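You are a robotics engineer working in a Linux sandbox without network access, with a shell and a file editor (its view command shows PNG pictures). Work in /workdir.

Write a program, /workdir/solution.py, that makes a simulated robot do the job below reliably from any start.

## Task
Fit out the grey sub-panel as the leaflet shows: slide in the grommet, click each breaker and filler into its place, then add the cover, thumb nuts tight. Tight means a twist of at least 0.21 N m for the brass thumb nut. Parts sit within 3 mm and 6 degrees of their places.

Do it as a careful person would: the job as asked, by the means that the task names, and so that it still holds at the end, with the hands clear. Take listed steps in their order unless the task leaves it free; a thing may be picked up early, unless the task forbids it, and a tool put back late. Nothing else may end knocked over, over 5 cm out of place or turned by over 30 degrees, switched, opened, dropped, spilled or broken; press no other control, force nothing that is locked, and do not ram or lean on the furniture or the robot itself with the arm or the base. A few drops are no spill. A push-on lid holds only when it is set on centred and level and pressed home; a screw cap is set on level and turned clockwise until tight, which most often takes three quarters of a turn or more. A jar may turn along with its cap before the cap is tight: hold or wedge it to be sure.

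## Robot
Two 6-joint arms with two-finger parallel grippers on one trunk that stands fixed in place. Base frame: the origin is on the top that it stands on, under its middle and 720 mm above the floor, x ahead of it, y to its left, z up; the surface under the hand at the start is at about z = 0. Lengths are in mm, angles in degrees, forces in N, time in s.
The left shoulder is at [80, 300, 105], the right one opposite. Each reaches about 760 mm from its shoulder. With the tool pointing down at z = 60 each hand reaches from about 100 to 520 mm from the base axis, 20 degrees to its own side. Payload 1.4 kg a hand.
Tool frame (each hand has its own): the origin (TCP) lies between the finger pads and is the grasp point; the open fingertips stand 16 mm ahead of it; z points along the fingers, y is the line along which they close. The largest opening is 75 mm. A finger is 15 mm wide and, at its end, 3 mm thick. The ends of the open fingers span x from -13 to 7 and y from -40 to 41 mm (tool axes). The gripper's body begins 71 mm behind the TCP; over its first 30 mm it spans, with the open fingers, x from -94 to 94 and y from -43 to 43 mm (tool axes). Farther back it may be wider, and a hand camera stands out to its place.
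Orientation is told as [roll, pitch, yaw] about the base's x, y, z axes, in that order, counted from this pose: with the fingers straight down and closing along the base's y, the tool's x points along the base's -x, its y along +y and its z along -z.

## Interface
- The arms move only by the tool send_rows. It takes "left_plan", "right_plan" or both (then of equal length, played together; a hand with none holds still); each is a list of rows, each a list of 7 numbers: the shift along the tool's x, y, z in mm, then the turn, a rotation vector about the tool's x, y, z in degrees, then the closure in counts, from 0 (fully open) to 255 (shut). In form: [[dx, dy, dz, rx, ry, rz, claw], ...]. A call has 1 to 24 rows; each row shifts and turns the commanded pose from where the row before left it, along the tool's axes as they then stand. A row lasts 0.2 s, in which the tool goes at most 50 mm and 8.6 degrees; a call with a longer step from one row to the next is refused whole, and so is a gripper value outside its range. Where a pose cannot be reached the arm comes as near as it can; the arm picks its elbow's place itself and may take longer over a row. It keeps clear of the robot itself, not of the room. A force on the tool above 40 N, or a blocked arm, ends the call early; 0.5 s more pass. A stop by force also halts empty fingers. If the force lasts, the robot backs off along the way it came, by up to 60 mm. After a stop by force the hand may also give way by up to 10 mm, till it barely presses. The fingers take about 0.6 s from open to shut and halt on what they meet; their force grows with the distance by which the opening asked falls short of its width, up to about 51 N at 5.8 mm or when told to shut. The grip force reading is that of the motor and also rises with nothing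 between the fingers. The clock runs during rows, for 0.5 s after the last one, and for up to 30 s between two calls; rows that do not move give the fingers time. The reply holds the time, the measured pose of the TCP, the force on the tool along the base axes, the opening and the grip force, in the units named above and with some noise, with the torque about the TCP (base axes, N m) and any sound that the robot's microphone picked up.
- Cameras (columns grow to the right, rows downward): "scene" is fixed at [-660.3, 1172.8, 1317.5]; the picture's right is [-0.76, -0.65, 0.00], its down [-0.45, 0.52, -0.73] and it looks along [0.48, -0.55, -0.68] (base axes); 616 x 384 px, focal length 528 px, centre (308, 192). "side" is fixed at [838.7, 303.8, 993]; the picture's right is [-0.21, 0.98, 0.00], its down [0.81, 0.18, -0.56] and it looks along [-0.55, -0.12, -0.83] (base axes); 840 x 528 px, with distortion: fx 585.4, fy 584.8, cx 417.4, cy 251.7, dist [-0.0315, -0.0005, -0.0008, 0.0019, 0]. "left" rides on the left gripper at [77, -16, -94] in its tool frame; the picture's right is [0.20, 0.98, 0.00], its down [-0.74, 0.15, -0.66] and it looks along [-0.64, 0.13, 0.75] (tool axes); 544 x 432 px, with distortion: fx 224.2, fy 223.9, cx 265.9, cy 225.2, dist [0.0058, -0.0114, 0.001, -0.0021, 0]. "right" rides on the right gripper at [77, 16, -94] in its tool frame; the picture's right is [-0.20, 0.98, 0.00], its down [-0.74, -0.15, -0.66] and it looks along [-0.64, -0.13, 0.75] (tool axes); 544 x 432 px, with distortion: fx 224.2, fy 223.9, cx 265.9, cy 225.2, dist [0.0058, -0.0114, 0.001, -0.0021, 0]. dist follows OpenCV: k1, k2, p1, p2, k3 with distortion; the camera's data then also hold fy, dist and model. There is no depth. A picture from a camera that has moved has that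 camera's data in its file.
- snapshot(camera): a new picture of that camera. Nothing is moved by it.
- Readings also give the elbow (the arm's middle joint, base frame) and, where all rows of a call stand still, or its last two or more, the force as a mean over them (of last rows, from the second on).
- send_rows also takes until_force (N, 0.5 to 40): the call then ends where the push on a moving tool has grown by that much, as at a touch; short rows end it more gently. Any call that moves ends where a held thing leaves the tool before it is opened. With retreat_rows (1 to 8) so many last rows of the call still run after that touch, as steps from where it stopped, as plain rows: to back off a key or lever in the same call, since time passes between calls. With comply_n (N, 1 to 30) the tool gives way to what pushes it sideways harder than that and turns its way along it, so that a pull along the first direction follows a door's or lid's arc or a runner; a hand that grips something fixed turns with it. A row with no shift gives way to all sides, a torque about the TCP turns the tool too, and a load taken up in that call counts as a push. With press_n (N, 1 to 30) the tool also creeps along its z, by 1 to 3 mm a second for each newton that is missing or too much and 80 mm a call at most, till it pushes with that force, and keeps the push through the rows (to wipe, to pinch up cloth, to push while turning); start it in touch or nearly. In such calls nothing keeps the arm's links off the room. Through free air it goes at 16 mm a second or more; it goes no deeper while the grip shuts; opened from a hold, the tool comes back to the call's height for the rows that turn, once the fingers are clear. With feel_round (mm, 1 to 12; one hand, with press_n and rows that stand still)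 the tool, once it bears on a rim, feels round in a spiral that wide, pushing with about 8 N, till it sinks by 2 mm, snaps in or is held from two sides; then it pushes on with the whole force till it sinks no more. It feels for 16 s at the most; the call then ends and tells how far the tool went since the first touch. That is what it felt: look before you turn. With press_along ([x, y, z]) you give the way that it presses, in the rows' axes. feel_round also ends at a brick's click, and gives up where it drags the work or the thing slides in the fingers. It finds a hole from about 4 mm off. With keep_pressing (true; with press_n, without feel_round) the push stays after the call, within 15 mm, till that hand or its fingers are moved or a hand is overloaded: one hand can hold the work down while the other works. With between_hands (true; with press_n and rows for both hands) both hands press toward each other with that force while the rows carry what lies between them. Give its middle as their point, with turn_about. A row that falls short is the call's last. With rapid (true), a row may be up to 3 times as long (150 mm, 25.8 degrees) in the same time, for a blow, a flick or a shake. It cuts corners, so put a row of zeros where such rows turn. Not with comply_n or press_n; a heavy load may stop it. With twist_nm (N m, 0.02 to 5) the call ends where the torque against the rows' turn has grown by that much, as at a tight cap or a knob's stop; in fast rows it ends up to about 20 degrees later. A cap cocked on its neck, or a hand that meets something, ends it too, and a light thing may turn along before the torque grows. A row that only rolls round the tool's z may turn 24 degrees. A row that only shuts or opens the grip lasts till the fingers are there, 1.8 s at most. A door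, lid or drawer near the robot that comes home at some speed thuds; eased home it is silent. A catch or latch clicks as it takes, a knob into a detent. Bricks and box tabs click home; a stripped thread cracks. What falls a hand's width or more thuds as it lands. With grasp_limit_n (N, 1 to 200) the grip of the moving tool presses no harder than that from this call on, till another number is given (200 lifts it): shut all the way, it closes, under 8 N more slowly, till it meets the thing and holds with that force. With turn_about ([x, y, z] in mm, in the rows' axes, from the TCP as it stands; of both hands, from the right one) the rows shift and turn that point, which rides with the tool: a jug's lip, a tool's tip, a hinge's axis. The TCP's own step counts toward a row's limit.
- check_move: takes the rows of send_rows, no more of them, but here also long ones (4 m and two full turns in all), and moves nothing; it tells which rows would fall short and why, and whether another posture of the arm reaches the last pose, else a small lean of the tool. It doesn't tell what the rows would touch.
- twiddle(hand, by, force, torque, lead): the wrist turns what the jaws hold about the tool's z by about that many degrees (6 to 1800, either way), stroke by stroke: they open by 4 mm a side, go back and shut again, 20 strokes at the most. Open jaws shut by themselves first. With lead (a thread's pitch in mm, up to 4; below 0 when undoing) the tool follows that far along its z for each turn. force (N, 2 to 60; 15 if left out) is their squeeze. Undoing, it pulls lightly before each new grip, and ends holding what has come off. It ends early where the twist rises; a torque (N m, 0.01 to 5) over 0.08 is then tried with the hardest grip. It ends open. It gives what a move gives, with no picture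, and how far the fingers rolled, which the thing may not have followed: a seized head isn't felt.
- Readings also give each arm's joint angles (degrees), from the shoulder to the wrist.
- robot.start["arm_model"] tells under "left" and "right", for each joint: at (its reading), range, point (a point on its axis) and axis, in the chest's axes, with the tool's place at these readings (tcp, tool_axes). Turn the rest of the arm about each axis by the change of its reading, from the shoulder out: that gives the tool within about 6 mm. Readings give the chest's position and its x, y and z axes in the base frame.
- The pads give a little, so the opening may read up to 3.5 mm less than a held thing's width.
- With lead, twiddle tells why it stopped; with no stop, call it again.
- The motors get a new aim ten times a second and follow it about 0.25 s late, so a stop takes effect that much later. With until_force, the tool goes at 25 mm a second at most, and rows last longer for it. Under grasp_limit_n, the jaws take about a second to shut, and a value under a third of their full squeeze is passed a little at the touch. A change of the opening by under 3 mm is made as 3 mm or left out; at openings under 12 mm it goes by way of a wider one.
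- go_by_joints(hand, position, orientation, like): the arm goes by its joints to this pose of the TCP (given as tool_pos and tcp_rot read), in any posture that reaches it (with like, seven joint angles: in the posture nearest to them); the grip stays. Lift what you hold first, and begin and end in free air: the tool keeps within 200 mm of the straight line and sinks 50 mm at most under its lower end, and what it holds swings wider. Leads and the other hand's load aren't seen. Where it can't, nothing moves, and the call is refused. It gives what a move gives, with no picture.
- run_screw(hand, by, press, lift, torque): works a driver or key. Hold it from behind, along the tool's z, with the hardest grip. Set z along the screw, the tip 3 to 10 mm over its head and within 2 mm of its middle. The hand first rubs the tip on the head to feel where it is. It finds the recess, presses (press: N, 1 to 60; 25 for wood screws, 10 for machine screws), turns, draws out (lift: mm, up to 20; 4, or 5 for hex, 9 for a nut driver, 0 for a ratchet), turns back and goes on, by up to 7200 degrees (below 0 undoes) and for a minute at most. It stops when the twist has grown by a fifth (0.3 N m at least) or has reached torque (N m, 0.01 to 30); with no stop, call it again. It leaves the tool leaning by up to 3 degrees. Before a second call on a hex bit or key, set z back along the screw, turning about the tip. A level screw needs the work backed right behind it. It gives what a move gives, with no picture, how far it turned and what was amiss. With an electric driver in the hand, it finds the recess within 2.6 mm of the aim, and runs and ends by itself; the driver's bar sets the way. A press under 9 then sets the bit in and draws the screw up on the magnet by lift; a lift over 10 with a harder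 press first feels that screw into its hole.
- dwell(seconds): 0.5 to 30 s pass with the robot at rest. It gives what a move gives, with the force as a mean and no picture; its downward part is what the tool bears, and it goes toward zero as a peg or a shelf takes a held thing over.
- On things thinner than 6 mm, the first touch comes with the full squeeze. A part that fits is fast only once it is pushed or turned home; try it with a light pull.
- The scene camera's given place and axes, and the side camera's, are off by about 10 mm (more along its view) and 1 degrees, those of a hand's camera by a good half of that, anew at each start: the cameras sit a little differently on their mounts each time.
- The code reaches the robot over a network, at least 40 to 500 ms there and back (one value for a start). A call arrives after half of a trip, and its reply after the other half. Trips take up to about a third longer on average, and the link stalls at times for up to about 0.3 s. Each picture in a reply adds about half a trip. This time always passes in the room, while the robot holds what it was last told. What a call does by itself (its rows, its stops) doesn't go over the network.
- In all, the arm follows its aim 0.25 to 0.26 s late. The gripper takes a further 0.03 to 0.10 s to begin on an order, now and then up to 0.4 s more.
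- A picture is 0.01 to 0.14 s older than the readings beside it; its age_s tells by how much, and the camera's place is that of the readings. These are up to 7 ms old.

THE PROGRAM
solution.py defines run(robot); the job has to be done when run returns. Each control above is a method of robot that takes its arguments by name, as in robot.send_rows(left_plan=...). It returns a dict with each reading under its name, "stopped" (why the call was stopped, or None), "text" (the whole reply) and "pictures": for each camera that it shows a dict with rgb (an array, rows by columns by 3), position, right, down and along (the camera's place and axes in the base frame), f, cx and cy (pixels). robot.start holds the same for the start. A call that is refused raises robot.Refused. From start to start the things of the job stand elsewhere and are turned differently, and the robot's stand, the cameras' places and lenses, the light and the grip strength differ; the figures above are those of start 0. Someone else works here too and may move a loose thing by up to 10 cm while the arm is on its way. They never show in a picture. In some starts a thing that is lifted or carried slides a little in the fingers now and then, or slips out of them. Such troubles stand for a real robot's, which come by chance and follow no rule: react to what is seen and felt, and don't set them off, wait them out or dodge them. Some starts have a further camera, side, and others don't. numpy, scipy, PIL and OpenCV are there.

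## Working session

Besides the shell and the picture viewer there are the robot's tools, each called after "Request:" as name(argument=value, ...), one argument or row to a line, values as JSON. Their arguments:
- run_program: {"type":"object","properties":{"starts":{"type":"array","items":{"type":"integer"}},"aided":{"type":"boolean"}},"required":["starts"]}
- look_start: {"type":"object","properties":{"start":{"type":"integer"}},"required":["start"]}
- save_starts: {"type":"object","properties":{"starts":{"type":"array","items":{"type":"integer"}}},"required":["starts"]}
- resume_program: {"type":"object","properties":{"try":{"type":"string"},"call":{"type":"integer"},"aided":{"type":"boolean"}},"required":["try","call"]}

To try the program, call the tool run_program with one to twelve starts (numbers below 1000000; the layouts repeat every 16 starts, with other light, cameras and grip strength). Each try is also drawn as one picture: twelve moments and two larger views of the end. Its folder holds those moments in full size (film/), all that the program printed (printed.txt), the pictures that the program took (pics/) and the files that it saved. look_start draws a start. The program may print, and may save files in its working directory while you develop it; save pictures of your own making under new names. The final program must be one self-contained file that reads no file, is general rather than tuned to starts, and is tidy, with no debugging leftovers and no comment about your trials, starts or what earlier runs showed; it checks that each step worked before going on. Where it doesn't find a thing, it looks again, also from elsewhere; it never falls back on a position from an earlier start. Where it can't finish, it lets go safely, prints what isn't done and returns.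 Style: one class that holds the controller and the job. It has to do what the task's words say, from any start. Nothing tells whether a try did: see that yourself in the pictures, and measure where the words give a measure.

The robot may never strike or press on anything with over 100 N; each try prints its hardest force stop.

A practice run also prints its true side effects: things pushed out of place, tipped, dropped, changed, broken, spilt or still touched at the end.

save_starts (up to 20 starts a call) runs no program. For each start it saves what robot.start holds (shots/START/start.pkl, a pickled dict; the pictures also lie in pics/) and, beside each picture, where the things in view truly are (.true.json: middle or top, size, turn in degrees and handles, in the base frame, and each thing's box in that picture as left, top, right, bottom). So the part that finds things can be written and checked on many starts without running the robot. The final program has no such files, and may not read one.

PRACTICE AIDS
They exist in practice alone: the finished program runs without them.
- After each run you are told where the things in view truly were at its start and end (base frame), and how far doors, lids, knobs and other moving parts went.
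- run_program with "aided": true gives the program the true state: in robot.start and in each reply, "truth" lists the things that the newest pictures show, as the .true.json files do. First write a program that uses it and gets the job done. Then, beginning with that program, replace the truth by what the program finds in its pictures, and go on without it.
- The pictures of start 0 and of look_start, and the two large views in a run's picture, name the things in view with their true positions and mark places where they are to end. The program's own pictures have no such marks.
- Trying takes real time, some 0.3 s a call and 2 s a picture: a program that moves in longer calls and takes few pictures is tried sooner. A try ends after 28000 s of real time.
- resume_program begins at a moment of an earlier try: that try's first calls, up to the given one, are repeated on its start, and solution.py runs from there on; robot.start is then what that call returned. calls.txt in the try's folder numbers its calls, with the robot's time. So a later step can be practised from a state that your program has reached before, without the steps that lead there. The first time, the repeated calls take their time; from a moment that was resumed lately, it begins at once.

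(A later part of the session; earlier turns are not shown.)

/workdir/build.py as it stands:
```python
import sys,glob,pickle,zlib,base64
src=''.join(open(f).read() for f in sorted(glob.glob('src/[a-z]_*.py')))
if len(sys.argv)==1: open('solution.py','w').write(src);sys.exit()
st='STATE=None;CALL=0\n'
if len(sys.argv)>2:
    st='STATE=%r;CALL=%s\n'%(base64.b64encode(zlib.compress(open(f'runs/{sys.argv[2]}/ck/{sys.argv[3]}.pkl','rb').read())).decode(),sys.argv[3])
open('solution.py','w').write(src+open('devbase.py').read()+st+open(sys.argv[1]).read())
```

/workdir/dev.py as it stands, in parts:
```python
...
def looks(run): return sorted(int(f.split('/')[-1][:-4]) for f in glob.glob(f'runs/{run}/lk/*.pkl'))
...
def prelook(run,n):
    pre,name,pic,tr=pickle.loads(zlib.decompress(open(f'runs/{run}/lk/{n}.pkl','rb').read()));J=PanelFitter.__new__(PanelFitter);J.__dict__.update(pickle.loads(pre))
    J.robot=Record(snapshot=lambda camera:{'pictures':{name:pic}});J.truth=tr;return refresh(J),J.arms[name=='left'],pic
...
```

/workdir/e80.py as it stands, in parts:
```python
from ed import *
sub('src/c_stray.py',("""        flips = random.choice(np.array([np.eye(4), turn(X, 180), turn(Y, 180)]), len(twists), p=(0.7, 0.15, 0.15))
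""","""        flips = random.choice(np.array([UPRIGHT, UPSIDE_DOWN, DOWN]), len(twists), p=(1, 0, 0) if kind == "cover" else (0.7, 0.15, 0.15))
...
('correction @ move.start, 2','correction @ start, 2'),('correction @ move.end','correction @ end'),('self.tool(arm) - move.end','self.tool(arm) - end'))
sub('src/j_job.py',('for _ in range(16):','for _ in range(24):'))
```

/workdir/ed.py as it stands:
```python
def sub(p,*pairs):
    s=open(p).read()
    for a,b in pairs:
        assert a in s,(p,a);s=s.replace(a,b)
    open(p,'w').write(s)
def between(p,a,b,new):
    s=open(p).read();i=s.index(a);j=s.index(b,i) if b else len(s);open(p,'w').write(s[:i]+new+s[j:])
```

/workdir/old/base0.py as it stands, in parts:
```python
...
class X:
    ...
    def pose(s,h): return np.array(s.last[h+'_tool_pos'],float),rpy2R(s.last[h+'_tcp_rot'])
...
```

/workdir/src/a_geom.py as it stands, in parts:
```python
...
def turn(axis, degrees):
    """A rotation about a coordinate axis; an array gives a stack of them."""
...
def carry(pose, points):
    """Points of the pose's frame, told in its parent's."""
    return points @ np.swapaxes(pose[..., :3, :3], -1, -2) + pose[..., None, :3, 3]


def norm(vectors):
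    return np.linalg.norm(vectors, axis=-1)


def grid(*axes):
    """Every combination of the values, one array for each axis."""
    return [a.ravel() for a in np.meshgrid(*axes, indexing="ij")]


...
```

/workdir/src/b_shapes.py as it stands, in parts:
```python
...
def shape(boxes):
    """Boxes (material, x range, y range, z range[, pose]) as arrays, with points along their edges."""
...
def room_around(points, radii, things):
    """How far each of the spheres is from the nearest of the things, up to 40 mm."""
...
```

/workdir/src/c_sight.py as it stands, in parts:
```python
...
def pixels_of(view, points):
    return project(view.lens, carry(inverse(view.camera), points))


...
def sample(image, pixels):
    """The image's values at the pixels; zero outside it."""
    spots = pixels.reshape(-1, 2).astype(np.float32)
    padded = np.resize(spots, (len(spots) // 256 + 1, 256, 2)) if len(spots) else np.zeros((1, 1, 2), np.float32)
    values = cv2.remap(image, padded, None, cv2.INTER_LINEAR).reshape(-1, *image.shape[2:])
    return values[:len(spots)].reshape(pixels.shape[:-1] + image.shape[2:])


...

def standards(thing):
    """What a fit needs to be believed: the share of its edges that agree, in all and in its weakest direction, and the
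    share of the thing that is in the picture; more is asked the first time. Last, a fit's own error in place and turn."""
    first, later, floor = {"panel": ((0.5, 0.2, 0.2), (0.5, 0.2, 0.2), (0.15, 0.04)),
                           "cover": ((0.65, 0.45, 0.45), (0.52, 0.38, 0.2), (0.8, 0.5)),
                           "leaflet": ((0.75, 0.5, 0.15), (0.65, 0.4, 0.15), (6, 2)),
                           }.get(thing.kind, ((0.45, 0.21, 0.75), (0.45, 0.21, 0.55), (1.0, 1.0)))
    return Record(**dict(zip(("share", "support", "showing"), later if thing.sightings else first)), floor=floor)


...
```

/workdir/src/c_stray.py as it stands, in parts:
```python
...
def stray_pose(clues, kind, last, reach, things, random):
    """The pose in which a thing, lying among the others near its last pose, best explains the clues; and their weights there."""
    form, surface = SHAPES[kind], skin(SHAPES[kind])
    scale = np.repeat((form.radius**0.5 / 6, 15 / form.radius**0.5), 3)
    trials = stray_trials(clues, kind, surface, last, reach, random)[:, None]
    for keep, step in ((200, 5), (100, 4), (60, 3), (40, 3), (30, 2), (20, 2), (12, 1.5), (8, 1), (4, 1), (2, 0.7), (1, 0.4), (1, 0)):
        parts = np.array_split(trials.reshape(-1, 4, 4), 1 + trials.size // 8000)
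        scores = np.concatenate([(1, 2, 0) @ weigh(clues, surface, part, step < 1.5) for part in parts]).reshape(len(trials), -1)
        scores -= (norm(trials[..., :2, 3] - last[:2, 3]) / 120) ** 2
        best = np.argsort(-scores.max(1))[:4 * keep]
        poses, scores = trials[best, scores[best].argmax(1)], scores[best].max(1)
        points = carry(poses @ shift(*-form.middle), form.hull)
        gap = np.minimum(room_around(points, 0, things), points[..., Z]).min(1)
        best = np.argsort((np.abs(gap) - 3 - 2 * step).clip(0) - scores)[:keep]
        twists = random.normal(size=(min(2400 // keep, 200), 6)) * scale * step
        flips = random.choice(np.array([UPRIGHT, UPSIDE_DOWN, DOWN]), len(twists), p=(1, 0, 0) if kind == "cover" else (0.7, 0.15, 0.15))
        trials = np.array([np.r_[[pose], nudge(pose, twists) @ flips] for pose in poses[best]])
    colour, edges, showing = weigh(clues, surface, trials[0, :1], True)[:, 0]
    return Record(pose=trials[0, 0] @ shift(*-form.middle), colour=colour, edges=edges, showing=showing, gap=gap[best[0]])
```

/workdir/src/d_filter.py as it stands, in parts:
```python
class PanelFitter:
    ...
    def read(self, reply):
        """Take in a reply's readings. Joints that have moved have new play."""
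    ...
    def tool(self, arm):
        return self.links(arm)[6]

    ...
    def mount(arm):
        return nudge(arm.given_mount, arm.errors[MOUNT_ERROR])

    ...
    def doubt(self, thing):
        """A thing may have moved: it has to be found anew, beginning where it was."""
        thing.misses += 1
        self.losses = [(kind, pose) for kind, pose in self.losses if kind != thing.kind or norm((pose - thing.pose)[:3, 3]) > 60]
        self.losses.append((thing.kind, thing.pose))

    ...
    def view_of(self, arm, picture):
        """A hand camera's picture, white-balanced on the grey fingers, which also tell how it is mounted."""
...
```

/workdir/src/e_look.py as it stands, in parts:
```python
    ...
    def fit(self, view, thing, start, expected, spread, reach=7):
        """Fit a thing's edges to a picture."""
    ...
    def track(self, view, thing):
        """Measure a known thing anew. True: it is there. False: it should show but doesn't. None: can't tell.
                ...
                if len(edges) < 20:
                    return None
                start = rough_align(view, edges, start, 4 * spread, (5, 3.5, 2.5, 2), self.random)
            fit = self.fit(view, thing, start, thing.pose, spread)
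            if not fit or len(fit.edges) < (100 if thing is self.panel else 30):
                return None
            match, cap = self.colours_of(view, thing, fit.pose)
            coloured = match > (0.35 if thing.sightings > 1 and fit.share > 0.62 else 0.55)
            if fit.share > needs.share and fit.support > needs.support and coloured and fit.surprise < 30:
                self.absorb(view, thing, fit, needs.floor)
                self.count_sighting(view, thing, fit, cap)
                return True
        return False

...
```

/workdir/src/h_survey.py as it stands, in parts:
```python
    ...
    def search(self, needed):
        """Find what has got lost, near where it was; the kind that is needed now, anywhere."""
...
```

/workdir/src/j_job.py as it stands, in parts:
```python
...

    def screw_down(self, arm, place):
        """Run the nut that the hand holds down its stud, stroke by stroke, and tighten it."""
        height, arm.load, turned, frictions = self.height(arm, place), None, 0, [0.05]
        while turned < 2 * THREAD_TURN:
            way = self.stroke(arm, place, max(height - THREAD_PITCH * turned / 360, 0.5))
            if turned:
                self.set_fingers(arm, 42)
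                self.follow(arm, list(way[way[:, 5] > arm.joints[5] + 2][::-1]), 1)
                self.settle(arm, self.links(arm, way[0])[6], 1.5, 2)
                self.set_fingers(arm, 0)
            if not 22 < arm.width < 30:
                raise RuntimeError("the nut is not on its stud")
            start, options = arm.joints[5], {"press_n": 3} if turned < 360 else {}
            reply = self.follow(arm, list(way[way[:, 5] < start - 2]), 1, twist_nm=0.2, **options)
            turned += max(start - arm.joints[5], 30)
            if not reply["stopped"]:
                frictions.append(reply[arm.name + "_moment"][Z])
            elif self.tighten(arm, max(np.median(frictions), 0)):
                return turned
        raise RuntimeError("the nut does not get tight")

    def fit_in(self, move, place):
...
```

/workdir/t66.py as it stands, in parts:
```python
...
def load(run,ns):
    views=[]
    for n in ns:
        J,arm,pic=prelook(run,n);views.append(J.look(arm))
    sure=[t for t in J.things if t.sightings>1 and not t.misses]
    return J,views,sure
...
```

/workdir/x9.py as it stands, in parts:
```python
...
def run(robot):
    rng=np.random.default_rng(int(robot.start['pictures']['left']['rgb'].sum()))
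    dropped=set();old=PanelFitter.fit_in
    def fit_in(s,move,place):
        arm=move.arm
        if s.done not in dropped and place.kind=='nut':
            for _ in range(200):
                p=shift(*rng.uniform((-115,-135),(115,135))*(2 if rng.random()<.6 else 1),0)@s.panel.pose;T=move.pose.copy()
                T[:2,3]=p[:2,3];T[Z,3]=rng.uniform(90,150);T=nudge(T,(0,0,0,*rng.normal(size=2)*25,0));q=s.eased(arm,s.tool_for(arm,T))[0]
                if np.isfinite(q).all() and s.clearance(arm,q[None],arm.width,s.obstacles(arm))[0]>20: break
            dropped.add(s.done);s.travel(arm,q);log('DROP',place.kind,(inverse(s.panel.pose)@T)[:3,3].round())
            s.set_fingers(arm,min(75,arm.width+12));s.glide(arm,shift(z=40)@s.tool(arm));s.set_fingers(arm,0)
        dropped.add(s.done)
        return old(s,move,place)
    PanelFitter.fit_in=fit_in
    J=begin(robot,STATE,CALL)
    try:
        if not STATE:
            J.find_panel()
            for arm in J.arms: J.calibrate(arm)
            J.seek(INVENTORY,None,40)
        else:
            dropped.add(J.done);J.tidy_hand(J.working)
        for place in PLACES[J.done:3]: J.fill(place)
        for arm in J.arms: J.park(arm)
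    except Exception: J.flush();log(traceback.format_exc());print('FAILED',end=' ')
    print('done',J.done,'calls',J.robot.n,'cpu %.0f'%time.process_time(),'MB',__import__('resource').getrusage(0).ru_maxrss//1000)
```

View /workdir/v/a.png

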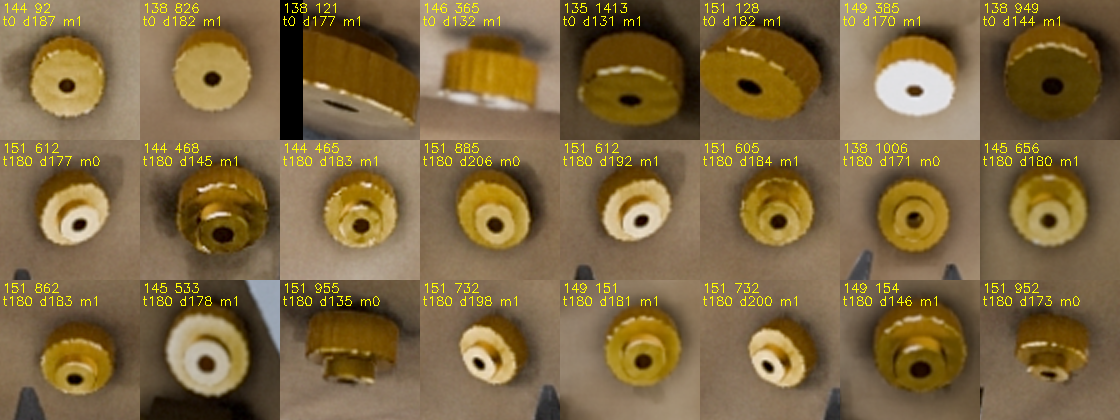

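```bash
cd /workdir; export OMP_NUM_THREADS=1 OPENBLAS_NUM_THREADS=1; sed -n 32,75p src/c_sight.py | head -60; sed -n 1,17p src/e_look.py; cat > t93.py <<'E'
from dev import *
NV=pickle.load(open('/tmp/nv.pkl','rb'));R=[]
for run,n,num,tilt,d,zz in NV:
    J,arm,pic=prelook(run,n);v=J.view_of(arm,pic);t=[t for t in J.things if t.number==num][0]
    if sample(v.clear,pixels_of(v,carry(t.pose,t.shape.footprint))).mean()<.75: continue
    J.track(v,J.panel);fits=[];old=J.count_sighting
    J.count_sighting=lambda view,thing,fit,cap:fits.append(fit)
    if not J.track(v,t): R.append((run,n,tilt,d,zz,None,None));continue
    f=fits[0];top=18 if zz>0 else 6.5
    r,a=grid(np.arange(0,13.1,1.),np.radians(np.arange(0,360,15)));px=pixels_of(v,carry(f.pose,np.c_[r*np.cos(a),r*np.sin(a),0*r+top]))
    val=sample(np.ascontiguousarray(v.colour[...,0]),px).reshape(14,24);eye=v.camera[:3,3]-t.pose[:3,3]
    R.append((run,n,tilt,d,zz,val,eye[2]/norm(eye)))
pickle.dump(R,open('/tmp/nr.pkl','wb'))
for up in(1,0):
    L=[r for r in R if (r[2]<90)==up];print('up',up,len(L),'untracked',sum(r[5] is None for r in L))
    S=sorted((np.std(r[5][5:11])/r[5][5:11].mean(),r[0][-3:],r[1],int(r[3]),round(r[6],1),int(r[4]>0)) for r in L if r[5] is not None)
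    print(np.array([s[0] for s in S]).round(3));print([s[1:] for s in (S[-6:] if up else S[:6])])
E
python3 t93.py
```

```text
def on_level(view, pixels, height):
    """Where the pixels' rays meet a level plane."""
    eye, rays = view.camera[:3, 3], rays_of(view, pixels)
    return eye + rays * (height - eye[Z]) / np.minimum(rays[:, Z:], -1e-3)


def sample(image, pixels):
    """The image's values at the pixels; zero outside it."""
    spots = pixels.reshape(-1, 2).astype(np.float32)
    padded = np.resize(spots, (len(spots) // 256 + 1, 256, 2)) if len(spots) else np.zeros((1, 1, 2), np.float32)
    values = cv2.remap(image, padded, None, cv2.INTER_LINEAR).reshape(-1, *image.shape[2:])
    return values[:len(spots)].reshape(pixels.shape[:-1] + image.shape[2:])


def finger_outline(side, width):
    """For each finger, the corners of its outline as the hand's camera sees it, in the tool's frame."""
    return [((np.array(corners) + (0, sign * width / 2, 0)) * (1, -side, 1))[::-side]
            for sign, corners in FINGER_OUTLINES.items()]


def hand_mask(lens, side, width, mount):
    """One where the hand does not hide the room from its camera."""
    clear = np.zeros(lens["rgb"].shape[:2], np.uint8)
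    clear[4:-4, 4:-4] = 1
    rail = np.transpose(grid((4, -90), (-62, 62), (-67, -85)))
    carriages = [np.transpose(grid((7, -30), sign * (width / 2 + np.array([-2, 26])), (-64, -75))) for sign in (-1, 1)]
    for corners in finger_outline(side, width) + carriages + [rail]:
        hull = cv2.convexHull(project(lens, carry(inverse(mount), corners)).round().astype(np.int32))
        cv2.fillConvexPoly(clear, hull, 0)
        cv2.polylines(clear, [hull], True, 0, 7)
    return clear.astype(np.float32)


def table_brightness(colour):
    brightness, redness, greenness = colour[::4, ::4].reshape(-1, 3).T
    wooden = (np.abs(redness / (brightness + 0.05) - 0.27) < 0.12) & (np.abs(greenness) < 0.02) & (brightness > 0.22)
    return np.median(np.r_[brightness[wooden], np.full(600, 0.44)])


def chart(view, pixels, things):
    """For those of the pixels that are clear of the hand: how like each material they are, and what the things put there."""
    pixels = pixels[sample(view.clear, pixels) > 0.99]

    def body(self, arm, margin=0):
        """An arm's links and hand as boxes, for the other arm to avoid and for pictures to leave out."""
        links = self.links(arm)
        boxes = [("other", about(42), about(42), (0, 300), links[1]), ("other", (0, 290), about(42), (10, 105), links[2]),
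                 ("other", (-48, 96), about(48), (-120, 0), links[3]),
                 ("other", (-94, 107), about(60), (-166, -70), links[6]), ("other", (-65, 7), about(60), (-70, 16), links[6])]
        form = shape(boxes)
        form.half += margin
        return Record(kind="arm", shape=form, pose=np.eye(4))

    def surroundings(self):
        """The walls, and what lies beyond this work place."""
        middle = self.panel.pose[Y, 3] if self.panel else -280
        wall, end = middle + WALL_BESIDE_PANEL, middle - WALL_BESIDE_PANEL - 30
        boxes = [("other", (720, 900), about(2000), (0, 900)), ("other", (-200, 900), (wall, wall + 200), (0, 900)),
                 ("other", (-2000, -70), about(2000), (-1, 0)), ("other", about(2000), (end - 2000, end), (-1, 0))]
up 1 117 untracked 1
[0.   0.   0.01 0.01 0.01 0.01 0.01 0.01 0.01 0.01 0.01 0.01 0.01 0.01 0.01 0.01 0.01 0.01 0.01 0.02 0.02 0.02 0.02 0.02 0.02 0.02 0.02 0.02 0.02 0.02 0.02 0.02 0.02 0.02 0.02 0.02 0.03 0.03 0.03
 0.03 0.03 0.03 0.03 0.03 0.03 0.03 0.03 0.03 0.03 0.04 0.04 0.04 0.04 0.04 0.04 0.04 0.04 0.04 0.04 0.04 0.04 0.04 0.05 0.05 0.05 0.05 0.05 0.05 0.05 0.05 0.05 0.05 0.06 0.06 0.06 0.06 0.06 0.06
 0.06 0.06 0.06 0.06 0.07 0.07 0.07 0.07 0.07 0.07 0.07 0.07 0.07 0.08 0.09 0.09 0.09 0.09 0.09 0.09 0.09 0.1  0.1  0.11 0.11 0.12 0.12 0.12 0.13 0.13 0.13 0.13 0.14 0.14 0.15 0.16 0.18 0.18]
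[('147', 99, 137, np.float64(0.8), 1), ('151', 128, 144, np.float64(0.8), 1), ('146', 365, 132, np.float64(0.2), 1), ('149', 72, 259, np.float64(0.9), 1), ('147', 96, 177, np.float64(0.9), 1), ('146', 161, 151, np.float64(0.4), 1)]
up 0 45 untracked 10
[0.13 0.16 0.17 0.17 0.18 0.19 0.2  0.21 0.21 0.21 0.22 0.22 0.25 0.26 0.26 0.27 0.27 0.28 0.28 0.28 0.29 0.29 0.29 0.31 0.31 0.31 0.33 0.34 0.34 0.34 0.35 0.4  0.43 0.45 0.57]
[('151', 625, 252, np.float64(1.0), 1), ('144', 404, 249, np.float64(1.0), 1), ('151', 637, 251, np.float64(1.0), 1), ('138', 1006, 171, np.float64(1.0), 0), ('144', 395, 224, np.float64(1.0), 1), ('151', 594, 259, np.float64(1.0), 1)]
```

```bash
cd /workdir; export OMP_NUM_THREADS=1 OPENBLAS_NUM_THREADS=1; cat > t94.py <<'E'
import pickle,numpy as np
np.set_printoptions(precision=2,suppress=True,linewidth=200)
R=[r for r in pickle.load(open('/tmp/nr.pkl','rb')) if r[5] is not None and r[6]>.5 and r[3]<230]
for a,b in((5,10),(4,10),(5,9),(4,9),(5,11)):
  for q in(25,50,65):
    f=lambda v:np.percentile(np.ptp(v[a:b],axis=0),q)/v[a:b].mean()
    U=np.sort([f(r[5]) for r in R if r[2]<90]);D=np.sort([f(r[5]) for r in R if r[2]>90]);print(a,b,q,len(U),len(D),U[[len(U)//2,-8,-4,-3,-2,-1]],D[[0,1,2,3,len(D)//2]])
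E
python3 t94.py
```

```text
5 10 25 78 16 [0.04 0.09 0.11 0.12 0.15 0.17] [0.2  0.21 0.23 0.27 0.35]
5 10 50 78 16 [0.06 0.13 0.15 0.15 0.18 0.24] [0.31 0.35 0.37 0.38 0.46]
5 10 65 78 16 [0.07 0.15 0.19 0.21 0.21 0.27] [0.41 0.42 0.43 0.45 0.53]
4 10 25 78 16 [0.06 0.12 0.14 0.15 0.16 0.22] [0.28 0.29 0.32 0.33 0.41]
4 10 50 78 16 [0.09 0.18 0.2  0.2  0.2  0.28] [0.41 0.45 0.49 0.51 0.63]
4 10 65 78 16 [0.12 0.21 0.21 0.22 0.23 0.36] [0.46 0.5  0.56 0.57 0.72]
5 9 25 78 16 [0.04 0.07 0.09 0.1  0.11 0.13] [0.11 0.16 0.2  0.21 0.25]
5 9 50 78 16 [0.05 0.1  0.12 0.14 0.15 0.19] [0.24 0.3  0.33 0.34 0.45]
5 9 65 78 16 [0.06 0.12 0.15 0.16 0.17 0.24] [0.38 0.4  0.4  0.41 0.51]
4 9 25 78 16 [0.06 0.11 0.12 0.13 0.14 0.2 ] [0.2  0.23 0.27 0.28 0.38]
4 9 50 78 16 [0.09 0.14 0.17 0.17 0.18 0.27] [0.38 0.4  0.44 0.49 0.54]
4 9 65 78 16 [0.12 0.2  0.21 0.21 0.22 0.32] [0.45 0.49 0.53 0.55 0.66]
5 11 25 78 16 [0.05 0.11 0.14 0.14 0.16 0.19] [0.21 0.27 0.28 0.3  0.37]
5 11 50 78 16 [0.07 0.15 0.18 0.2  0.2  0.25] [0.33 0.35 0.38 0.39 0.5 ]
5 11 65 78 16 [0.08 0.18 0.21 0.21 0.21 0.3 ] [0.41 0.42 0.44 0.45 0.57]
```

```bash
cd /workdir; sed -n '/def shortlist/,/def discover/p' src/e_look.py; sed -n 128,131p src/e_look.py; sed -n '/def view_of/,$p' src/d_filter.py
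```

```text
    def shortlist(self, view, guesses):
        """The two best guesses, by their colours, their edges and how usual they are."""
        most = max([guess.gain for guess in guesses], default=0)
        guesses = [guess for guess in guesses if guess.gain > 0.8 * most]
        for guess in guesses:
            fit = len(guesses) > 1 and self.fit(view, guess, guess.pose, guess.pose, np.diag(np.square([4, 4, 1, 1, 1, 7])))
            guess.merit = guess.gain / most + (fit.share if fit else 0) + 0.15 * guess.usual
        return sorted(guesses, key=lambda guess: -guess.merit)[:2]

    def discover(self, view):
                    if np.isfinite(cast(view.camera[:3, 3], rays, gather([Record(shape=form, pose=pose)]))[0]).any():
                        yield Record(gain=gain * np.ptp(window, axis=0).prod(), usual=usual, kind=kind, shape=form, pose=pose)

    def shortlist(self, view, guesses):
    def view_of(self, arm, picture):
        """A hand camera's picture, white-balanced on the grey fingers, which also tell how it is mounted."""
        rgb = picture["rgb"].astype(np.float32) / 255
        mask = hand_mask(picture, arm.side, arm.width, self.mount(arm))
        arm.grey += np.median(rgb[cv2.erode(1 - mask, np.ones((31, 31))) > 0], 0) + 0.01
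        rgb *= arm.grey.mean() / arm.grey
        view = Record(arm=arm, lens=picture, rgb=rgb, colour=rgb @ OPPONENTS.T, clear=np.ones_like(mask),
                      camera=self.tool(arm) @ self.mount(arm), others=[self.body(other) for other in self.arms if other is not arm])
        view.brightness = table_brightness(view.colour)
        if arm.finger_looks < 4 and arm.width > OPEN_WIDTH - 1:
            self.fit_fingers(view)
        view.clear = hand_mask(picture, arm.side, arm.width, self.mount(arm))
        return view

    def fit_fingers(self, view):
        arm, rows = view.arm, []
        for corners in finger_outline(arm.side, arm.width):
            for start, end in zip(corners, corners[1:]):
                count = max(2, int(norm(end - start) / 2.5))
                rows += [(*(start + (end - start) * (i + 0.5) / count), *(start - end) / norm(end - start), 0.6, 0.8, 0)
                         for i in range(count)]
        edges, tool = np.array(rows), self.tool(arm)
        slopes = self.sensitivity(arm, None, tool)
        spread = slopes @ self.covariance @ slopes.T
        start = tool if arm.finger_looks else rough_align(view, edges, tool, 2 * spread, (5, 3, 2), self.random)
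        fit = align(view, edges, start, tool, spread, (4, 3, 2, 2))
        if fit.share > 0.55:
            self.absorb(view, None, fit, (0.3, 0.1))
            arm.finger_looks += 1
        return fit
```

```bash
cd /workdir; export OMP_NUM_THREADS=1 OPENBLAS_NUM_THREADS=1; cat > e82.py <<'E'
from ed import *
sub('src/c_sight.py',('''def standards(thing):''','''def wrong_way_up(view, pose):
    """Whether a near view from above tells against a nut's pose: the top of its disc is smooth unless the hub stands on it."""
    up, sight = pose[Z, Z], view.camera[:3, 3] - pose[:3, 3]
    spokes = carry(turn(Z, np.arange(0, 360, 15)), np.array([(radius, 0, 18 if up > 0 else 6.5) for radius in range(4, 10)]))
    pixels = pixels_of(view, carry(pose, spokes.reshape(-1, 3))).reshape(len(spokes), -1, 2)
    if abs(up) < 0.99 or not norm(sight) < min(230, 2 * sight[Z]) or sample(view.clear, pixels).min() < 0.5:
        return False
    brightness = sample(view.colour, pixels)[..., 0]
    roughness = np.median(np.ptp(brightness, axis=1)) / brightness.mean()
    return roughness > 0.35 if up > 0 else roughness < 0.25


def standards(thing):'''))
sub('src/e_look.py',('''            if fit.share > needs.share and fit.support > needs.support and coloured and fit.surprise < 30:
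''','''            if fit.share > needs.share and fit.support > needs.support and coloured and fit.surprise < 30:
                if thing.kind == "nut" and wrong_way_up(view, fit.pose):
                    return False
'''))
sub('src/c_stray.py',('''        best = np.argsort((np.abs(gap) - 3 - 2 * step).clip(0) - scores)[:keep]
''','''        buried = room_around(poses[:, :3, 3], 0, things) < -step
        best = np.argsort((np.abs(gap) - 3 - 2 * step).clip(0) + 20 * buried - scores)[:keep]
'''))
between('src/j_job.py','    def screw_down(self','        while turned','''    def screw_down(self, arm, place):
        """Run the nut that the hand holds down its stud, stroke by stroke, and tighten it. One that won't run stays in the hand."""
        height, nut, turned, frictions = self.height(arm, place), arm.load, 0, [0.05]
        arm.load = None
''')
sub('src/j_job.py',('''                raise RuntimeError("the nut is not on its stud")''','''                self.doubt(nut)
                raise RuntimeError("the nut is not on its stud")'''),
('''                return turned
        raise RuntimeError("the nut does not get tight")''','''                return turned
        arm.load = nut
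        raise RuntimeError("the nut does not get tight")'''))
E
python3 e82.py; cat > t95.py <<'E'
from dev import *
S=[];old=wrong_way_up;ptp=np.ptp
def wrong_way_up(view,pose):
    global last
    last=None;med=np.median
    up, sight = pose[Z, Z], view.camera[:3, 3] - pose[:3, 3]
    spokes = carry(turn(Z, np.arange(0, 360, 15)), np.array([(radius, 0, 18 if up > 0 else 6.5) for radius in range(4, 10)]))
    pixels = pixels_of(view, carry(pose, spokes.reshape(-1, 3))).reshape(len(spokes), -1, 2)
    if not(abs(up) < 0.99 or not norm(sight) < min(230, 2 * sight[Z]) or sample(view.clear, pixels).min() < 0.5):
        b=sample(view.colour, pixels)[..., 0];last=np.median(np.ptp(b,axis=1))/b.mean()
    return old(view,pose)
import dev;dev.wrong_way_up=wrong_way_up
for run in sorted(r.split('/')[1] for r in glob.glob('runs/03[015]_*')+glob.glob('runs/032_start13[58]'))[int(sys.argv[1])::2]:
    log=open(f'runs/{run}/log.txt').read()
    for n in looks(run):
        if not re.search(r'#%d look .*nut\d'%n,log): continue
        J,arm,pic=prelook(run,n);v=None
        for t in J.things:
            if t.kind!='nut' or norm((J.tool(arm)@J.mount(arm)-t.pose)[:3,3])>235 or not J.truth: continue
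            tr=[u for u in J.truth if 'nut' in u['name'] and norm(np.array(u['centre'][:2])-t.pose[:2,3])<42 and u['centre'][2]<12]
            if not tr: continue
            if not v: v=J.view_of(arm,pic);J.track(v,J.panel)
            last=None;r=J.track(v,t)
            if last is not None: S.append((tr[0]['tilt']>90,t.pose[2,2]<0,last,run,n))
pickle.dump(S,open('/tmp/S%s.pkl'%sys.argv[1],'wb'))
E
time (python3 t95.py 0 & python3 t95.py 1; wait); python3 - <<'E'
import pickle,numpy as np
np.set_printoptions(precision=2,suppress=True,linewidth=200)
S=sum([pickle.load(open(f'/tmp/S{i}.pkl','rb')) for i in(0,1)],[])
for a in(0,1):
  for b in(0,1):
    L=sorted((s[2],s[3],s[4]) for s in S if s[0]==a and s[1]==b);v=np.array([l[0] for l in L]);print('true down',a,'model down',b,len(v),v[:12] if a else v[-14:],[l[1:] for l in (L[:3] if a else L[-4:])])
E
```

```text
true down 0 model down 0 211 [0.17 0.18 0.18 0.18 0.18 0.18 0.18 0.19 0.19 0.2  0.22 0.27 0.27 0.29] [('030_start107', 790), ('030_start103', 1068), ('031_start124', 790), ('035_start151', 128)]
true down 0 model down 1 2 [0.03 0.06] [('031_start124', 1698), ('031_start124', 1564)]
true down 1 model down 0 13 [0.44 0.47 0.55 0.57 0.58 0.58 0.65 0.65 0.71 0.72 0.78 0.79] [('035_start144', 395), ('035_start151', 862), ('035_start145', 595)]
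true down 1 model down 1 3 [0.42 0.49 0.54] [('035_start151', 889), ('032_start138', 1006), ('035_start151', 885)]
real	0m24.428s
user	0m39.173s
sys	0m3.195s
```

```bash
cd /workdir; sed -e '/^PLACES\[:\]/d' -e 's/PLACES\[J.done:3\]/PLACES[J.done:]/' x9.py > x10.py; python3 build.py x10.py; python3 -c "import ast;ast.parse(open('solution.py').read())" && echo ok
```

```text
ok
```

Request:
run_program(
  starts=[150,156,166,172,153,154,155,157],
  aided=true,
)

```text
start 150: the program ran to its end; ended at 3821 s after 2400 calls; force stops 1, the hardest at 41 N; side effects: sp nut1 on the floor; picture: runs/036_start150/film.png
truly, at the start (base frame, mm): black cable grommet middle [246.0, 546.0, 17.0], turned -123.0 degrees; grey panel cover middle [394.0, 383.0, 13.0], turned 4.0 degrees; green double breaker middle [436.0, -53.0, 25.0], turned 104.0 degrees; yellow single breaker middle [346.0, -282.0, 12.0], turned 11.0 degrees; blue single breaker middle [81.0, -152.0, 12.0], turned 2.0 degrees; yellow single breaker middle [372.0, -172.0, 12.0], turned 56.0 degrees; white blank filler middle [244.0, -212.0, 12.0], turned -126.0 degrees; blue single breaker middle [430.0, -388.0, 12.0], turned 167.0 degrees; white blank filler middle [230.0, -406.0, 12.0], turned -79.0 degrees; yellow single breaker middle [460.0, 42.0, 12.0], turned -173.0 degrees; blue single breaker middle [110.0, -8.0, 12.0], turned 47.0 degrees; red double breaker middle [496.0, -227.0, 25.0], turned -50.0 degrees; brass thumb nut middle [440.0, 548.0, 9.0], turned 73.0 degrees; brass thumb nut middle [456.0, 201.0, 9.0], turned -32.0 degrees; leaflet middle [619.0, 40.0, 133.0], turned -90.0 degrees
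truly, at the end (base frame, mm): black cable grommet middle [188.0, 40.0, 39.0], turned 90.0 degrees; grey panel cover middle [294.0, 41.0, 69.0], turned -90.0 degrees; green double breaker middle [340.0, 91.0, 45.0], turned 90.0 degrees; yellow single breaker middle [340.0, 52.0, 45.0], turned 90.0 degrees; blue single breaker middle [250.0, 28.0, 45.0], turned 90.0 degrees; yellow single breaker middle [340.0, 2.0, 45.0], turned -90.0 degrees; white blank filler middle [340.0, -23.0, 41.0], turned -90.0 degrees; blue single breaker middle [340.0, 27.0, 45.0], turned -90.0 degrees; white blank filler middle [250.0, 79.0, 41.0], turned -90.0 degrees; yellow single breaker middle [250.0, 54.0, 46.0], turned 90.0 degrees; blue single breaker middle [250.0, 104.0, 45.0], turned 90.0 degrees; red double breaker middle [250.0, -11.0, 45.0], turned -90.0 degrees; brass thumb nut middle [295.0, 143.0, 68.0], turned -175.0 degrees; brass thumb nut middle [453.0, 667.0, -706.0], turned 45.0 degrees
1172 the nut has slipped out of the fingers; 1332 the nut has slipped out of the fingers; 1414 no nut is found; 1496 no nut is found; 1579 no nut is found; 1659 no nut is found; 1739 no nut is found; 1820 no nut is found; 1904 no nut is found; 1986 no nut is found; 2069 no nut is found; 2151 no nut is found; 2234 no nut is found; 2317 no nut is found; 2400 no nut is found; FAILED done 13 calls 2400 cpu 658 MB 443

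start 156: the program ran to its end; ended at 1892 s after 1115 calls; force stops 0; side effects: none; picture: runs/036_start156/film.png
truly, at the start (base frame, mm): black cable grommet middle [305.0, 291.0, 17.0], turned -27.0 degrees; grey panel cover middle [314.0, 120.0, 13.0], turned 6.0 degrees; green double breaker middle [508.0, -537.0, 25.0], turned -59.0 degrees; yellow single breaker middle [171.0, -493.0, 12.0], turned -23.0 degrees; blue single breaker middle [298.0, -481.0, 12.0], turned 175.0 degrees; yellow single breaker middle [128.0, -117.0, 12.0], turned 128.0 degrees; white blank filler middle [254.0, -376.0, 12.0], turned -81.0 degrees; blue single breaker middle [139.0, -623.0, 12.0], turned -24.0 degrees; white blank filler middle [296.0, -569.0, 12.0], turned -178.0 degrees; yellow single breaker middle [149.0, -210.0, 12.0], turned 81.0 degrees; blue single breaker middle [461.0, -303.0, 12.0], turned 20.0 degrees; red double breaker middle [421.0, -437.0, 25.0], turned -144.0 degrees; brass thumb nut middle [294.0, 376.0, 9.0], turned -40.0 degrees; brass thumb nut middle [487.0, 341.0, 9.0], turned -35.0 degrees; leaflet middle [619.0, -160.0, 133.0], turned -90.0 degrees
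truly, at the end (base frame, mm): black cable grommet middle [188.0, -159.0, 39.0], turned -90.0 degrees; grey panel cover middle [295.0, -159.0, 69.0], turned 90.0 degrees; green double breaker middle [341.0, -109.0, 45.0], turned -90.0 degrees; yellow single breaker middle [340.0, -147.0, 45.0], turned -90.0 degrees; blue single breaker middle [340.0, -172.0, 45.0], turned 90.0 degrees; yellow single breaker middle [340.0, -197.0, 45.0], turned 90.0 degrees; white blank filler middle [340.0, -224.0, 41.0], turned 90.0 degrees; blue single breaker middle [250.0, -96.0, 45.0], turned -90.0 degrees; white blank filler middle [250.0, -121.0, 41.0], turned -90.0 degrees; yellow single breaker middle [250.0, -147.0, 45.0], turned 90.0 degrees; blue single breaker middle [250.0, -172.0, 45.0], turned -90.0 degrees; red double breaker middle [250.0, -210.0, 45.0], turned 90.0 degrees; brass thumb nut middle [295.0, -57.0, 68.0], turned 17.0 degrees; brass thumb nut middle [295.0, -263.0, 68.0], turned -153.0 degrees
412 the blue is not where it was; 796 the nut has slipped out of the fingers; 950 the nut has slipped out of the fingers; 957 the nut is not where it was; done 14 calls 1115 cpu 83 MB 570

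start 166: the program ran to its end; ended at 2653 s after 1783 calls; force stops 1, the hardest at 40 N; side effects: none; picture: runs/036_start166/film.png
truly, at the start (base frame, mm): black cable grommet middle [246.0, 546.0, 17.0], turned -123.0 degrees; grey panel cover middle [394.0, 383.0, 13.0], turned 4.0 degrees; green double breaker middle [436.0, -53.0, 25.0], turned 104.0 degrees; yellow single breaker middle [346.0, -282.0, 12.0], turned 11.0 degrees; blue single breaker middle [81.0, -152.0, 12.0], turned 2.0 degrees; yellow single breaker middle [372.0, -172.0, 12.0], turned 56.0 degrees; white blank filler middle [244.0, -212.0, 12.0], turned -126.0 degrees; blue single breaker middle [430.0, -388.0, 12.0], turned 167.0 degrees; white blank filler middle [230.0, -406.0, 12.0], turned -79.0 degrees; yellow single breaker middle [460.0, 42.0, 12.0], turned -173.0 degrees; blue single breaker middle [110.0, -8.0, 12.0], turned 47.0 degrees; red double breaker middle [496.0, -227.0, 25.0], turned -50.0 degrees; brass thumb nut middle [440.0, 548.0, 9.0], turned 73.0 degrees; brass thumb nut middle [456.0, 201.0, 9.0], turned -32.0 degrees; leaflet middle [619.0, 40.0, 133.0], turned -90.0 degrees
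truly, at the end (base frame, mm): black cable grommet middle [188.0, 40.0, 39.0], turned 90.0 degrees; grey panel cover middle [295.0, 41.0, 69.0], turned -90.0 degrees; green double breaker middle [340.0, 92.0, 45.0], turned 90.0 degrees; yellow single breaker middle [340.0, 54.0, 45.0], turned 90.0 degrees; blue single breaker middle [250.0, 27.0, 45.0], turned -90.0 degrees; yellow single breaker middle [340.0, 3.0, 46.0], turned 90.0 degrees; white blank filler middle [250.0, 79.0, 42.0], turned 90.0 degrees; blue single breaker middle [340.0, 29.0, 45.0], turned -91.0 degrees; white blank filler middle [340.0, -24.0, 42.0], turned -90.0 degrees; yellow single breaker middle [250.0, 53.0, 45.0], turned 90.0 degrees; blue single breaker middle [250.0, 104.0, 45.0], turned -90.0 degrees; red double breaker middle [250.0, -11.0, 45.0], turned -90.0 degrees; brass thumb nut middle [295.0, 143.0, 68.0], turned -166.0 degrees; brass thumb nut middle [295.0, -63.0, 68.0], turned -158.0 degrees
765 the yellow has slipped out of the fingers; 1168 the nut has slipped out of the fingers; 1368 the nut has slipped out of the fingers; 1468 the nut has slipped out of the fingers; 1476 the nut is not where it was; done 14 calls 1783 cpu 193 MB 529

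start 172: the program ran to its end; ended at 2395 s after 1264 calls; force stops 0; side effects: none; picture: runs/036_start172/film.png
truly, at the start (base frame, mm): black cable grommet middle [305.0, 291.0, 17.0], turned -27.0 degrees; grey panel cover middle [314.0, 120.0, 13.0], turned 6.0 degrees; green double breaker middle [508.0, -537.0, 25.0], turned -59.0 degrees; yellow single breaker middle [171.0, -493.0, 12.0], turned -23.0 degrees; blue single breaker middle [298.0, -481.0, 12.0], turned 175.0 degrees; yellow single breaker middle [128.0, -117.0, 12.0], turned 128.0 degrees; white blank filler middle [254.0, -376.0, 12.0], turned -81.0 degrees; blue single breaker middle [139.0, -623.0, 12.0], turned -24.0 degrees; white blank filler middle [296.0, -569.0, 12.0], turned -178.0 degrees; yellow single breaker middle [149.0, -210.0, 12.0], turned 81.0 degrees; blue single breaker middle [461.0, -303.0, 12.0], turned 20.0 degrees; red double breaker middle [421.0, -437.0, 25.0], turned -144.0 degrees; brass thumb nut middle [294.0, 376.0, 9.0], turned -40.0 degrees; brass thumb nut middle [487.0, 341.0, 9.0], turned -35.0 degrees; leaflet middle [619.0, -160.0, 133.0], turned -90.0 degrees
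truly, at the end (base frame, mm): black cable grommet middle [189.0, -159.0, 39.0], turned -90.0 degrees; grey panel cover middle [295.0, -161.0, 69.0], turned 89.0 degrees; green double breaker middle [340.0, -109.0, 45.0], turned -90.0 degrees; yellow single breaker middle [340.0, -147.0, 46.0], turned 90.0 degrees; blue single breaker middle [340.0, -172.0, 45.0], turned -90.0 degrees; yellow single breaker middle [340.0, -198.0, 45.0], turned -90.0 degrees; white blank filler middle [340.0, -223.0, 41.0], turned 90.0 degrees; blue single breaker middle [250.0, -173.0, 45.0], turned -90.0 degrees; white blank filler middle [250.0, -122.0, 42.0], turned -90.0 degrees; yellow single breaker middle [250.0, -147.0, 45.0], turned -90.0 degrees; blue single breaker middle [250.0, -95.0, 45.0], turned -91.0 degrees; red double breaker middle [250.0, -211.0, 45.0], turned 90.0 degrees; brass thumb nut middle [295.0, -57.0, 68.0], turned 159.0 degrees; brass thumb nut middle [295.0, -263.0, 68.0], turned -139.0 degrees
423 the blue is not where it was; 588 the fingers do not get to the yellow; 603 the fingers do not hold the yellow as they should; 834 the nut has slipped out of the fingers; 844 the nut is not where it was; 854 the nut is not where it was; 1056 the nut is not where it was; 1095 the nut has slipped out of the fingers; 1102 the nut is not where it was; done 14 calls 1264 cpu 114 MB 574

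start 153: the program ran to its end; ended at 2229 s after 1150 calls; force stops 2, the hardest at 42 N; side effects: none; picture: runs/036_start153/film.png
truly, at the start (base frame, mm): black cable grommet middle [62.0, 67.0, 17.0], turned 104.0 degrees; grey panel cover middle [293.0, 64.0, 13.0], turned -12.0 degrees; green double breaker middle [434.0, -438.0, 25.0], turned 66.0 degrees; yellow single breaker middle [388.0, -634.0, 12.0], turned -16.0 degrees; blue single breaker middle [365.0, -545.0, 12.0], turned 88.0 degrees; yellow single breaker middle [143.0, -279.0, 31.0], turned -175.0 degrees; white blank filler middle [535.0, -615.0, 12.0], turned -115.0 degrees; blue single breaker middle [100.0, -497.0, 12.0], turned -113.0 degrees; white blank filler middle [228.0, -558.0, 12.0], turned -101.0 degrees; yellow single breaker middle [67.0, -640.0, 12.0], turned -81.0 degrees; blue single breaker middle [341.0, -435.0, 12.0], turned -13.0 degrees; red double breaker middle [298.0, -652.0, 25.0], turned 62.0 degrees; brass thumb nut middle [239.0, 288.0, 9.0], turned 55.0 degrees; brass thumb nut middle [507.0, 9.0, 9.0], turned -165.0 degrees
truly, at the end (base frame, mm): black cable grommet middle [189.0, -260.0, 39.0], turned -90.0 degrees; grey panel cover middle [295.0, -261.0, 69.0], turned 90.0 degrees; green double breaker middle [340.0, -209.0, 45.0], turned -90.0 degrees; yellow single breaker middle [340.0, -247.0, 45.0], turned -90.0 degrees; blue single breaker middle [340.0, -272.0, 45.0], turned -90.0 degrees; yellow single breaker middle [250.0, -247.0, 45.0], turned 90.0 degrees; white blank filler middle [250.0, -222.0, 41.0], turned 90.0 degrees; blue single breaker middle [250.0, -196.0, 45.0], turned 90.0 degrees;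 white blank filler middle [340.0, -324.0, 41.0], turned 90.0 degrees; yellow single breaker middle [340.0, -298.0, 45.0], turned 90.0 degrees; blue single breaker middle [250.0, -272.0, 45.0], turned 90.0 degrees; red double breaker middle [250.0, -311.0, 45.0], turned 90.0 degrees; brass thumb nut middle [295.0, -363.0, 68.0], turned -34.0 degrees; brass thumb nut middle [295.0, -157.0, 68.0], turned 77.0 degrees
627 no way is found to bring a yellow to its place; 628 no way is found to bring a yellow to its place; 844 the nut has slipped out of the fingers; 1007 the nut has slipped out of the fingers; done 14 calls 1150 cpu 120 MB 692

start 154: the program ran to its end; ended at 1956 s after 1119 calls; force stops 0; side effects: none; picture: runs/036_start154/film.png
truly, at the start (base frame, mm): black cable grommet middle [111.0, 674.0, 17.0], turned -161.0 degrees; grey panel cover middle [317.0, 635.0, 13.0], turned 167.0 degrees; green double breaker middle [360.0, 105.0, 25.0], turned 168.0 degrees; yellow single breaker middle [353.0, -38.0, 12.0], turned 11.0 degrees; blue single breaker middle [516.0, 51.0, 12.0], turned -166.0 degrees; yellow single breaker middle [271.0, 127.0, 12.0], turned -105.0 degrees; white blank filler middle [456.0, 222.0, 12.0], turned -44.0 degrees; blue single breaker middle [155.0, -17.0, 12.0], turned -30.0 degrees; white blank filler middle [287.0, -131.0, 12.0], turned 5.0 degrees; yellow single breaker middle [468.0, -47.0, 12.0], turned -123.0 degrees; blue single breaker middle [462.0, 355.0, 12.0], turned -157.0 degrees; red double breaker middle [108.0, 144.0, 25.0], turned -127.0 degrees; brass thumb nut middle [270.0, 821.0, 9.0], turned -59.0 degrees; brass thumb nut middle [99.0, 556.0, 9.0], turned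 116.0 degrees; leaflet middle [619.0, 340.0, 133.0], turned -90.0 degrees; handle dome middle [330.0, -605.0, 16.0], turned -90.0 degrees
truly, at the end (base frame, mm): black cable grommet middle [188.0, 340.0, 39.0], turned -90.0 degrees; grey panel cover middle [294.0, 339.0, 69.0], turned -90.0 degrees; green double breaker middle [340.0, 391.0, 45.0], turned 90.0 degrees; yellow single breaker middle [250.0, 353.0, 45.0], turned 90.0 degrees; blue single breaker middle [340.0, 328.0, 45.0], turned 90.0 degrees; yellow single breaker middle [339.0, 353.0, 45.0], turned -90.0 degrees; white blank filler middle [250.0, 379.0, 41.0], turned 90.0 degrees; blue single breaker middle [250.0, 404.0, 45.0], turned -90.0 degrees; white blank filler middle [340.0, 276.0, 42.0], turned 90.0 degrees; yellow single breaker middle [339.0, 303.0, 46.0], turned -90.0 degrees; blue single breaker middle [250.0, 327.0, 45.0], turned -90.0 degrees; red double breaker middle [250.0, 289.0, 45.0], turned -90.0 degrees; brass thumb nut middle [295.0, 443.0, 68.0], turned 27.0 degrees; brass thumb nut middle [295.0, 237.0, 68.0], turned -134.0 degrees; handle dome middle [245.0, -605.0, 16.0], turned -90.0 degrees; handle dome middle [330.0, -605.0, 16.0], turned -90.0 degrees
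93 the green is not where it was; 220 the blue is not where it was; 700 the nut has slipped out of the fingers; 852 the nut is not where it was; 909 the nut has slipped out of the fingers; 955 the nut is not where it was; done 14 calls 1119 cpu 130 MB 565

start 155: the program ran to its end; ended at 2240 s after 1315 calls; force stops 0; side effects: none; picture: runs/036_start155/film.png
truly, at the start (base frame, mm): black cable grommet middle [420.0, 264.0, 17.0], turned 162.0 degrees; grey panel cover middle [285.0, 58.0, 13.0], turned -157.0 degrees; green double breaker middle [473.0, -394.0, 25.0], turned -52.0 degrees; yellow single breaker middle [323.0, -769.0, 12.0], turned -14.0 degrees; blue single breaker middle [528.0, -559.0, 12.0], turned -4.0 degrees; yellow single breaker middle [446.0, -494.0, 12.0], turned 177.0 degrees; white blank filler middle [358.0, -671.0, 12.0], turned -141.0 degrees; blue single breaker middle [153.0, -460.0, 12.0], turned -152.0 degrees; white blank filler middle [303.0, -546.0, 12.0], turned -126.0 degrees; yellow single breaker middle [94.0, -589.0, 12.0], turned -154.0 degrees; blue single breaker middle [264.0, -681.0, 12.0], turned 93.0 degrees; red double breaker middle [392.0, -588.0, 31.0], turned -88.0 degrees; brass thumb nut middle [294.0, 277.0, 9.0], turned 64.0 degrees; brass thumb nut middle [147.0, 299.0, 9.0], turned -153.0 degrees
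truly, at the end (base frame, mm): black cable grommet middle [189.0, -261.0, 39.0], turned 90.0 degrees; grey panel cover middle [294.0, -261.0, 69.0], turned -90.0 degrees; green double breaker middle [340.0, -209.0, 45.0], turned 90.0 degrees; yellow single breaker middle [250.0, -247.0, 45.0], turned 90.0 degrees; blue single breaker middle [250.0, -272.0, 45.0], turned -90.0 degrees; yellow single breaker middle [340.0, -247.0, 45.0], turned -90.0 degrees; white blank filler middle [250.0, -221.0, 41.0], turned 90.0 degrees; blue single breaker middle [339.0, -273.0, 45.0], turned -90.0 degrees; white blank filler middle [340.0, -323.0, 41.0], turned 90.0 degrees; yellow single breaker middle [340.0, -298.0, 45.0], turned 89.0 degrees; blue single breaker middle [250.0, -196.0, 45.0], turned 90.0 degrees; red double breaker middle [250.0, -311.0, 45.0], turned -90.0 degrees; brass thumb nut middle [295.0, -157.0, 68.0], turned -151.0 degrees; brass thumb nut middle [295.0, -363.0, 68.0], turned 116.0 degrees
655 the blue has slipped out of the fingers; 688 the blue has slipped out of the fingers; 834 the nut has slipped out of the fingers; 1016 the nut has slipped out of the fingers; 1027 the nut is not where it was; 1034 the nut is not where it was; 1040 the nut is not where it was; 1203 the nut does not go in; done 14 calls 1315 cpu 162 MB 668

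start 157: the program ran to its end; ended at 4253 s after 2154 calls; force stops 0; side effects: none; picture: runs/036_start157/film.png
truly, at the start (base frame, mm): black cable grommet middle [319.0, 695.0, 17.0], turned 154.0 degrees; grey panel cover middle [310.0, 425.0, 13.0], turned 0.0 degrees; green double breaker middle [105.0, 99.0, 25.0], turned -110.0 degrees; yellow single breaker middle [340.0, -197.0, 12.0], turned 162.0 degrees; blue single breaker middle [466.0, 107.0, 12.0], turned -2.0 degrees; yellow single breaker middle [171.0, -93.0, 12.0], turned -127.0 degrees; white blank filler middle [374.0, -301.0, 12.0], turned -68.0 degrees; blue single breaker middle [238.0, -362.0, 12.0], turned -155.0 degrees; white blank filler middle [352.0, -67.0, 12.0], turned 2.0 degrees; yellow single breaker middle [66.0, -146.0, 12.0], turned 23.0 degrees; blue single breaker middle [461.0, -60.0, 12.0], turned -121.0 degrees; red double breaker middle [462.0, -198.0, 25.0], turned -45.0 degrees; brass thumb nut middle [385.0, 284.0, 9.0], turned -85.0 degrees; brass thumb nut middle [406.0, 591.0, 9.0], turned -64.0 degrees; leaflet middle [620.0, 136.0, 133.0], turned -90.0 degrees
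truly, at the end (base frame, mm): black cable grommet middle [188.0, 140.0, 39.0], turned 90.0 degrees; grey panel cover middle [294.0, 140.0, 69.0], turned -90.0 degrees; green double breaker middle [340.0, 191.0, 45.0], turned -90.0 degrees; yellow single breaker middle [340.0, 153.0, 45.0], turned -90.0 degrees; blue single breaker middle [250.0, 127.0, 45.0], turned -90.0 degrees; yellow single breaker middle [340.0, 102.0, 45.0], turned -90.0 degrees; white blank filler middle [250.0, 178.0, 42.0], turned 90.0 degrees; blue single breaker middle [250.0, 204.0, 45.0], turned -89.0 degrees; white blank filler middle [340.0, 76.0, 42.0], turned 90.0 degrees; yellow single breaker middle [250.0, 153.0, 45.0], turned -90.0 degrees; blue single breaker middle [340.0, 127.0, 45.0], turned -90.0 degrees; red double breaker middle [250.0, 89.0, 45.0], turned -90.0 degrees; brass thumb nut middle [224.0, 857.0, 12.0], turned 127.0 degrees; brass thumb nut middle [295.0, 243.0, 68.0], turned 144.0 degrees; handle dome middle [245.0, -805.0, 16.0], turned -90.0 degrees
154 the green has slipped out of the fingers; 842 the nut has slipped out of the fingers; 1088 no nut is found; 1173 no nut is found; 1255 no nut is found; 1337 no nut is found; 1422 no nut is found; 1505 no nut is found; 1590 no nut is found; 1670 no nut is found; 1755 no nut is found; 1838 no nut is found; 1955 no nut is found; 2072 no nut is found; 2154 no nut is found; FAILED done 13 calls 2154 cpu 692 MB 656
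```

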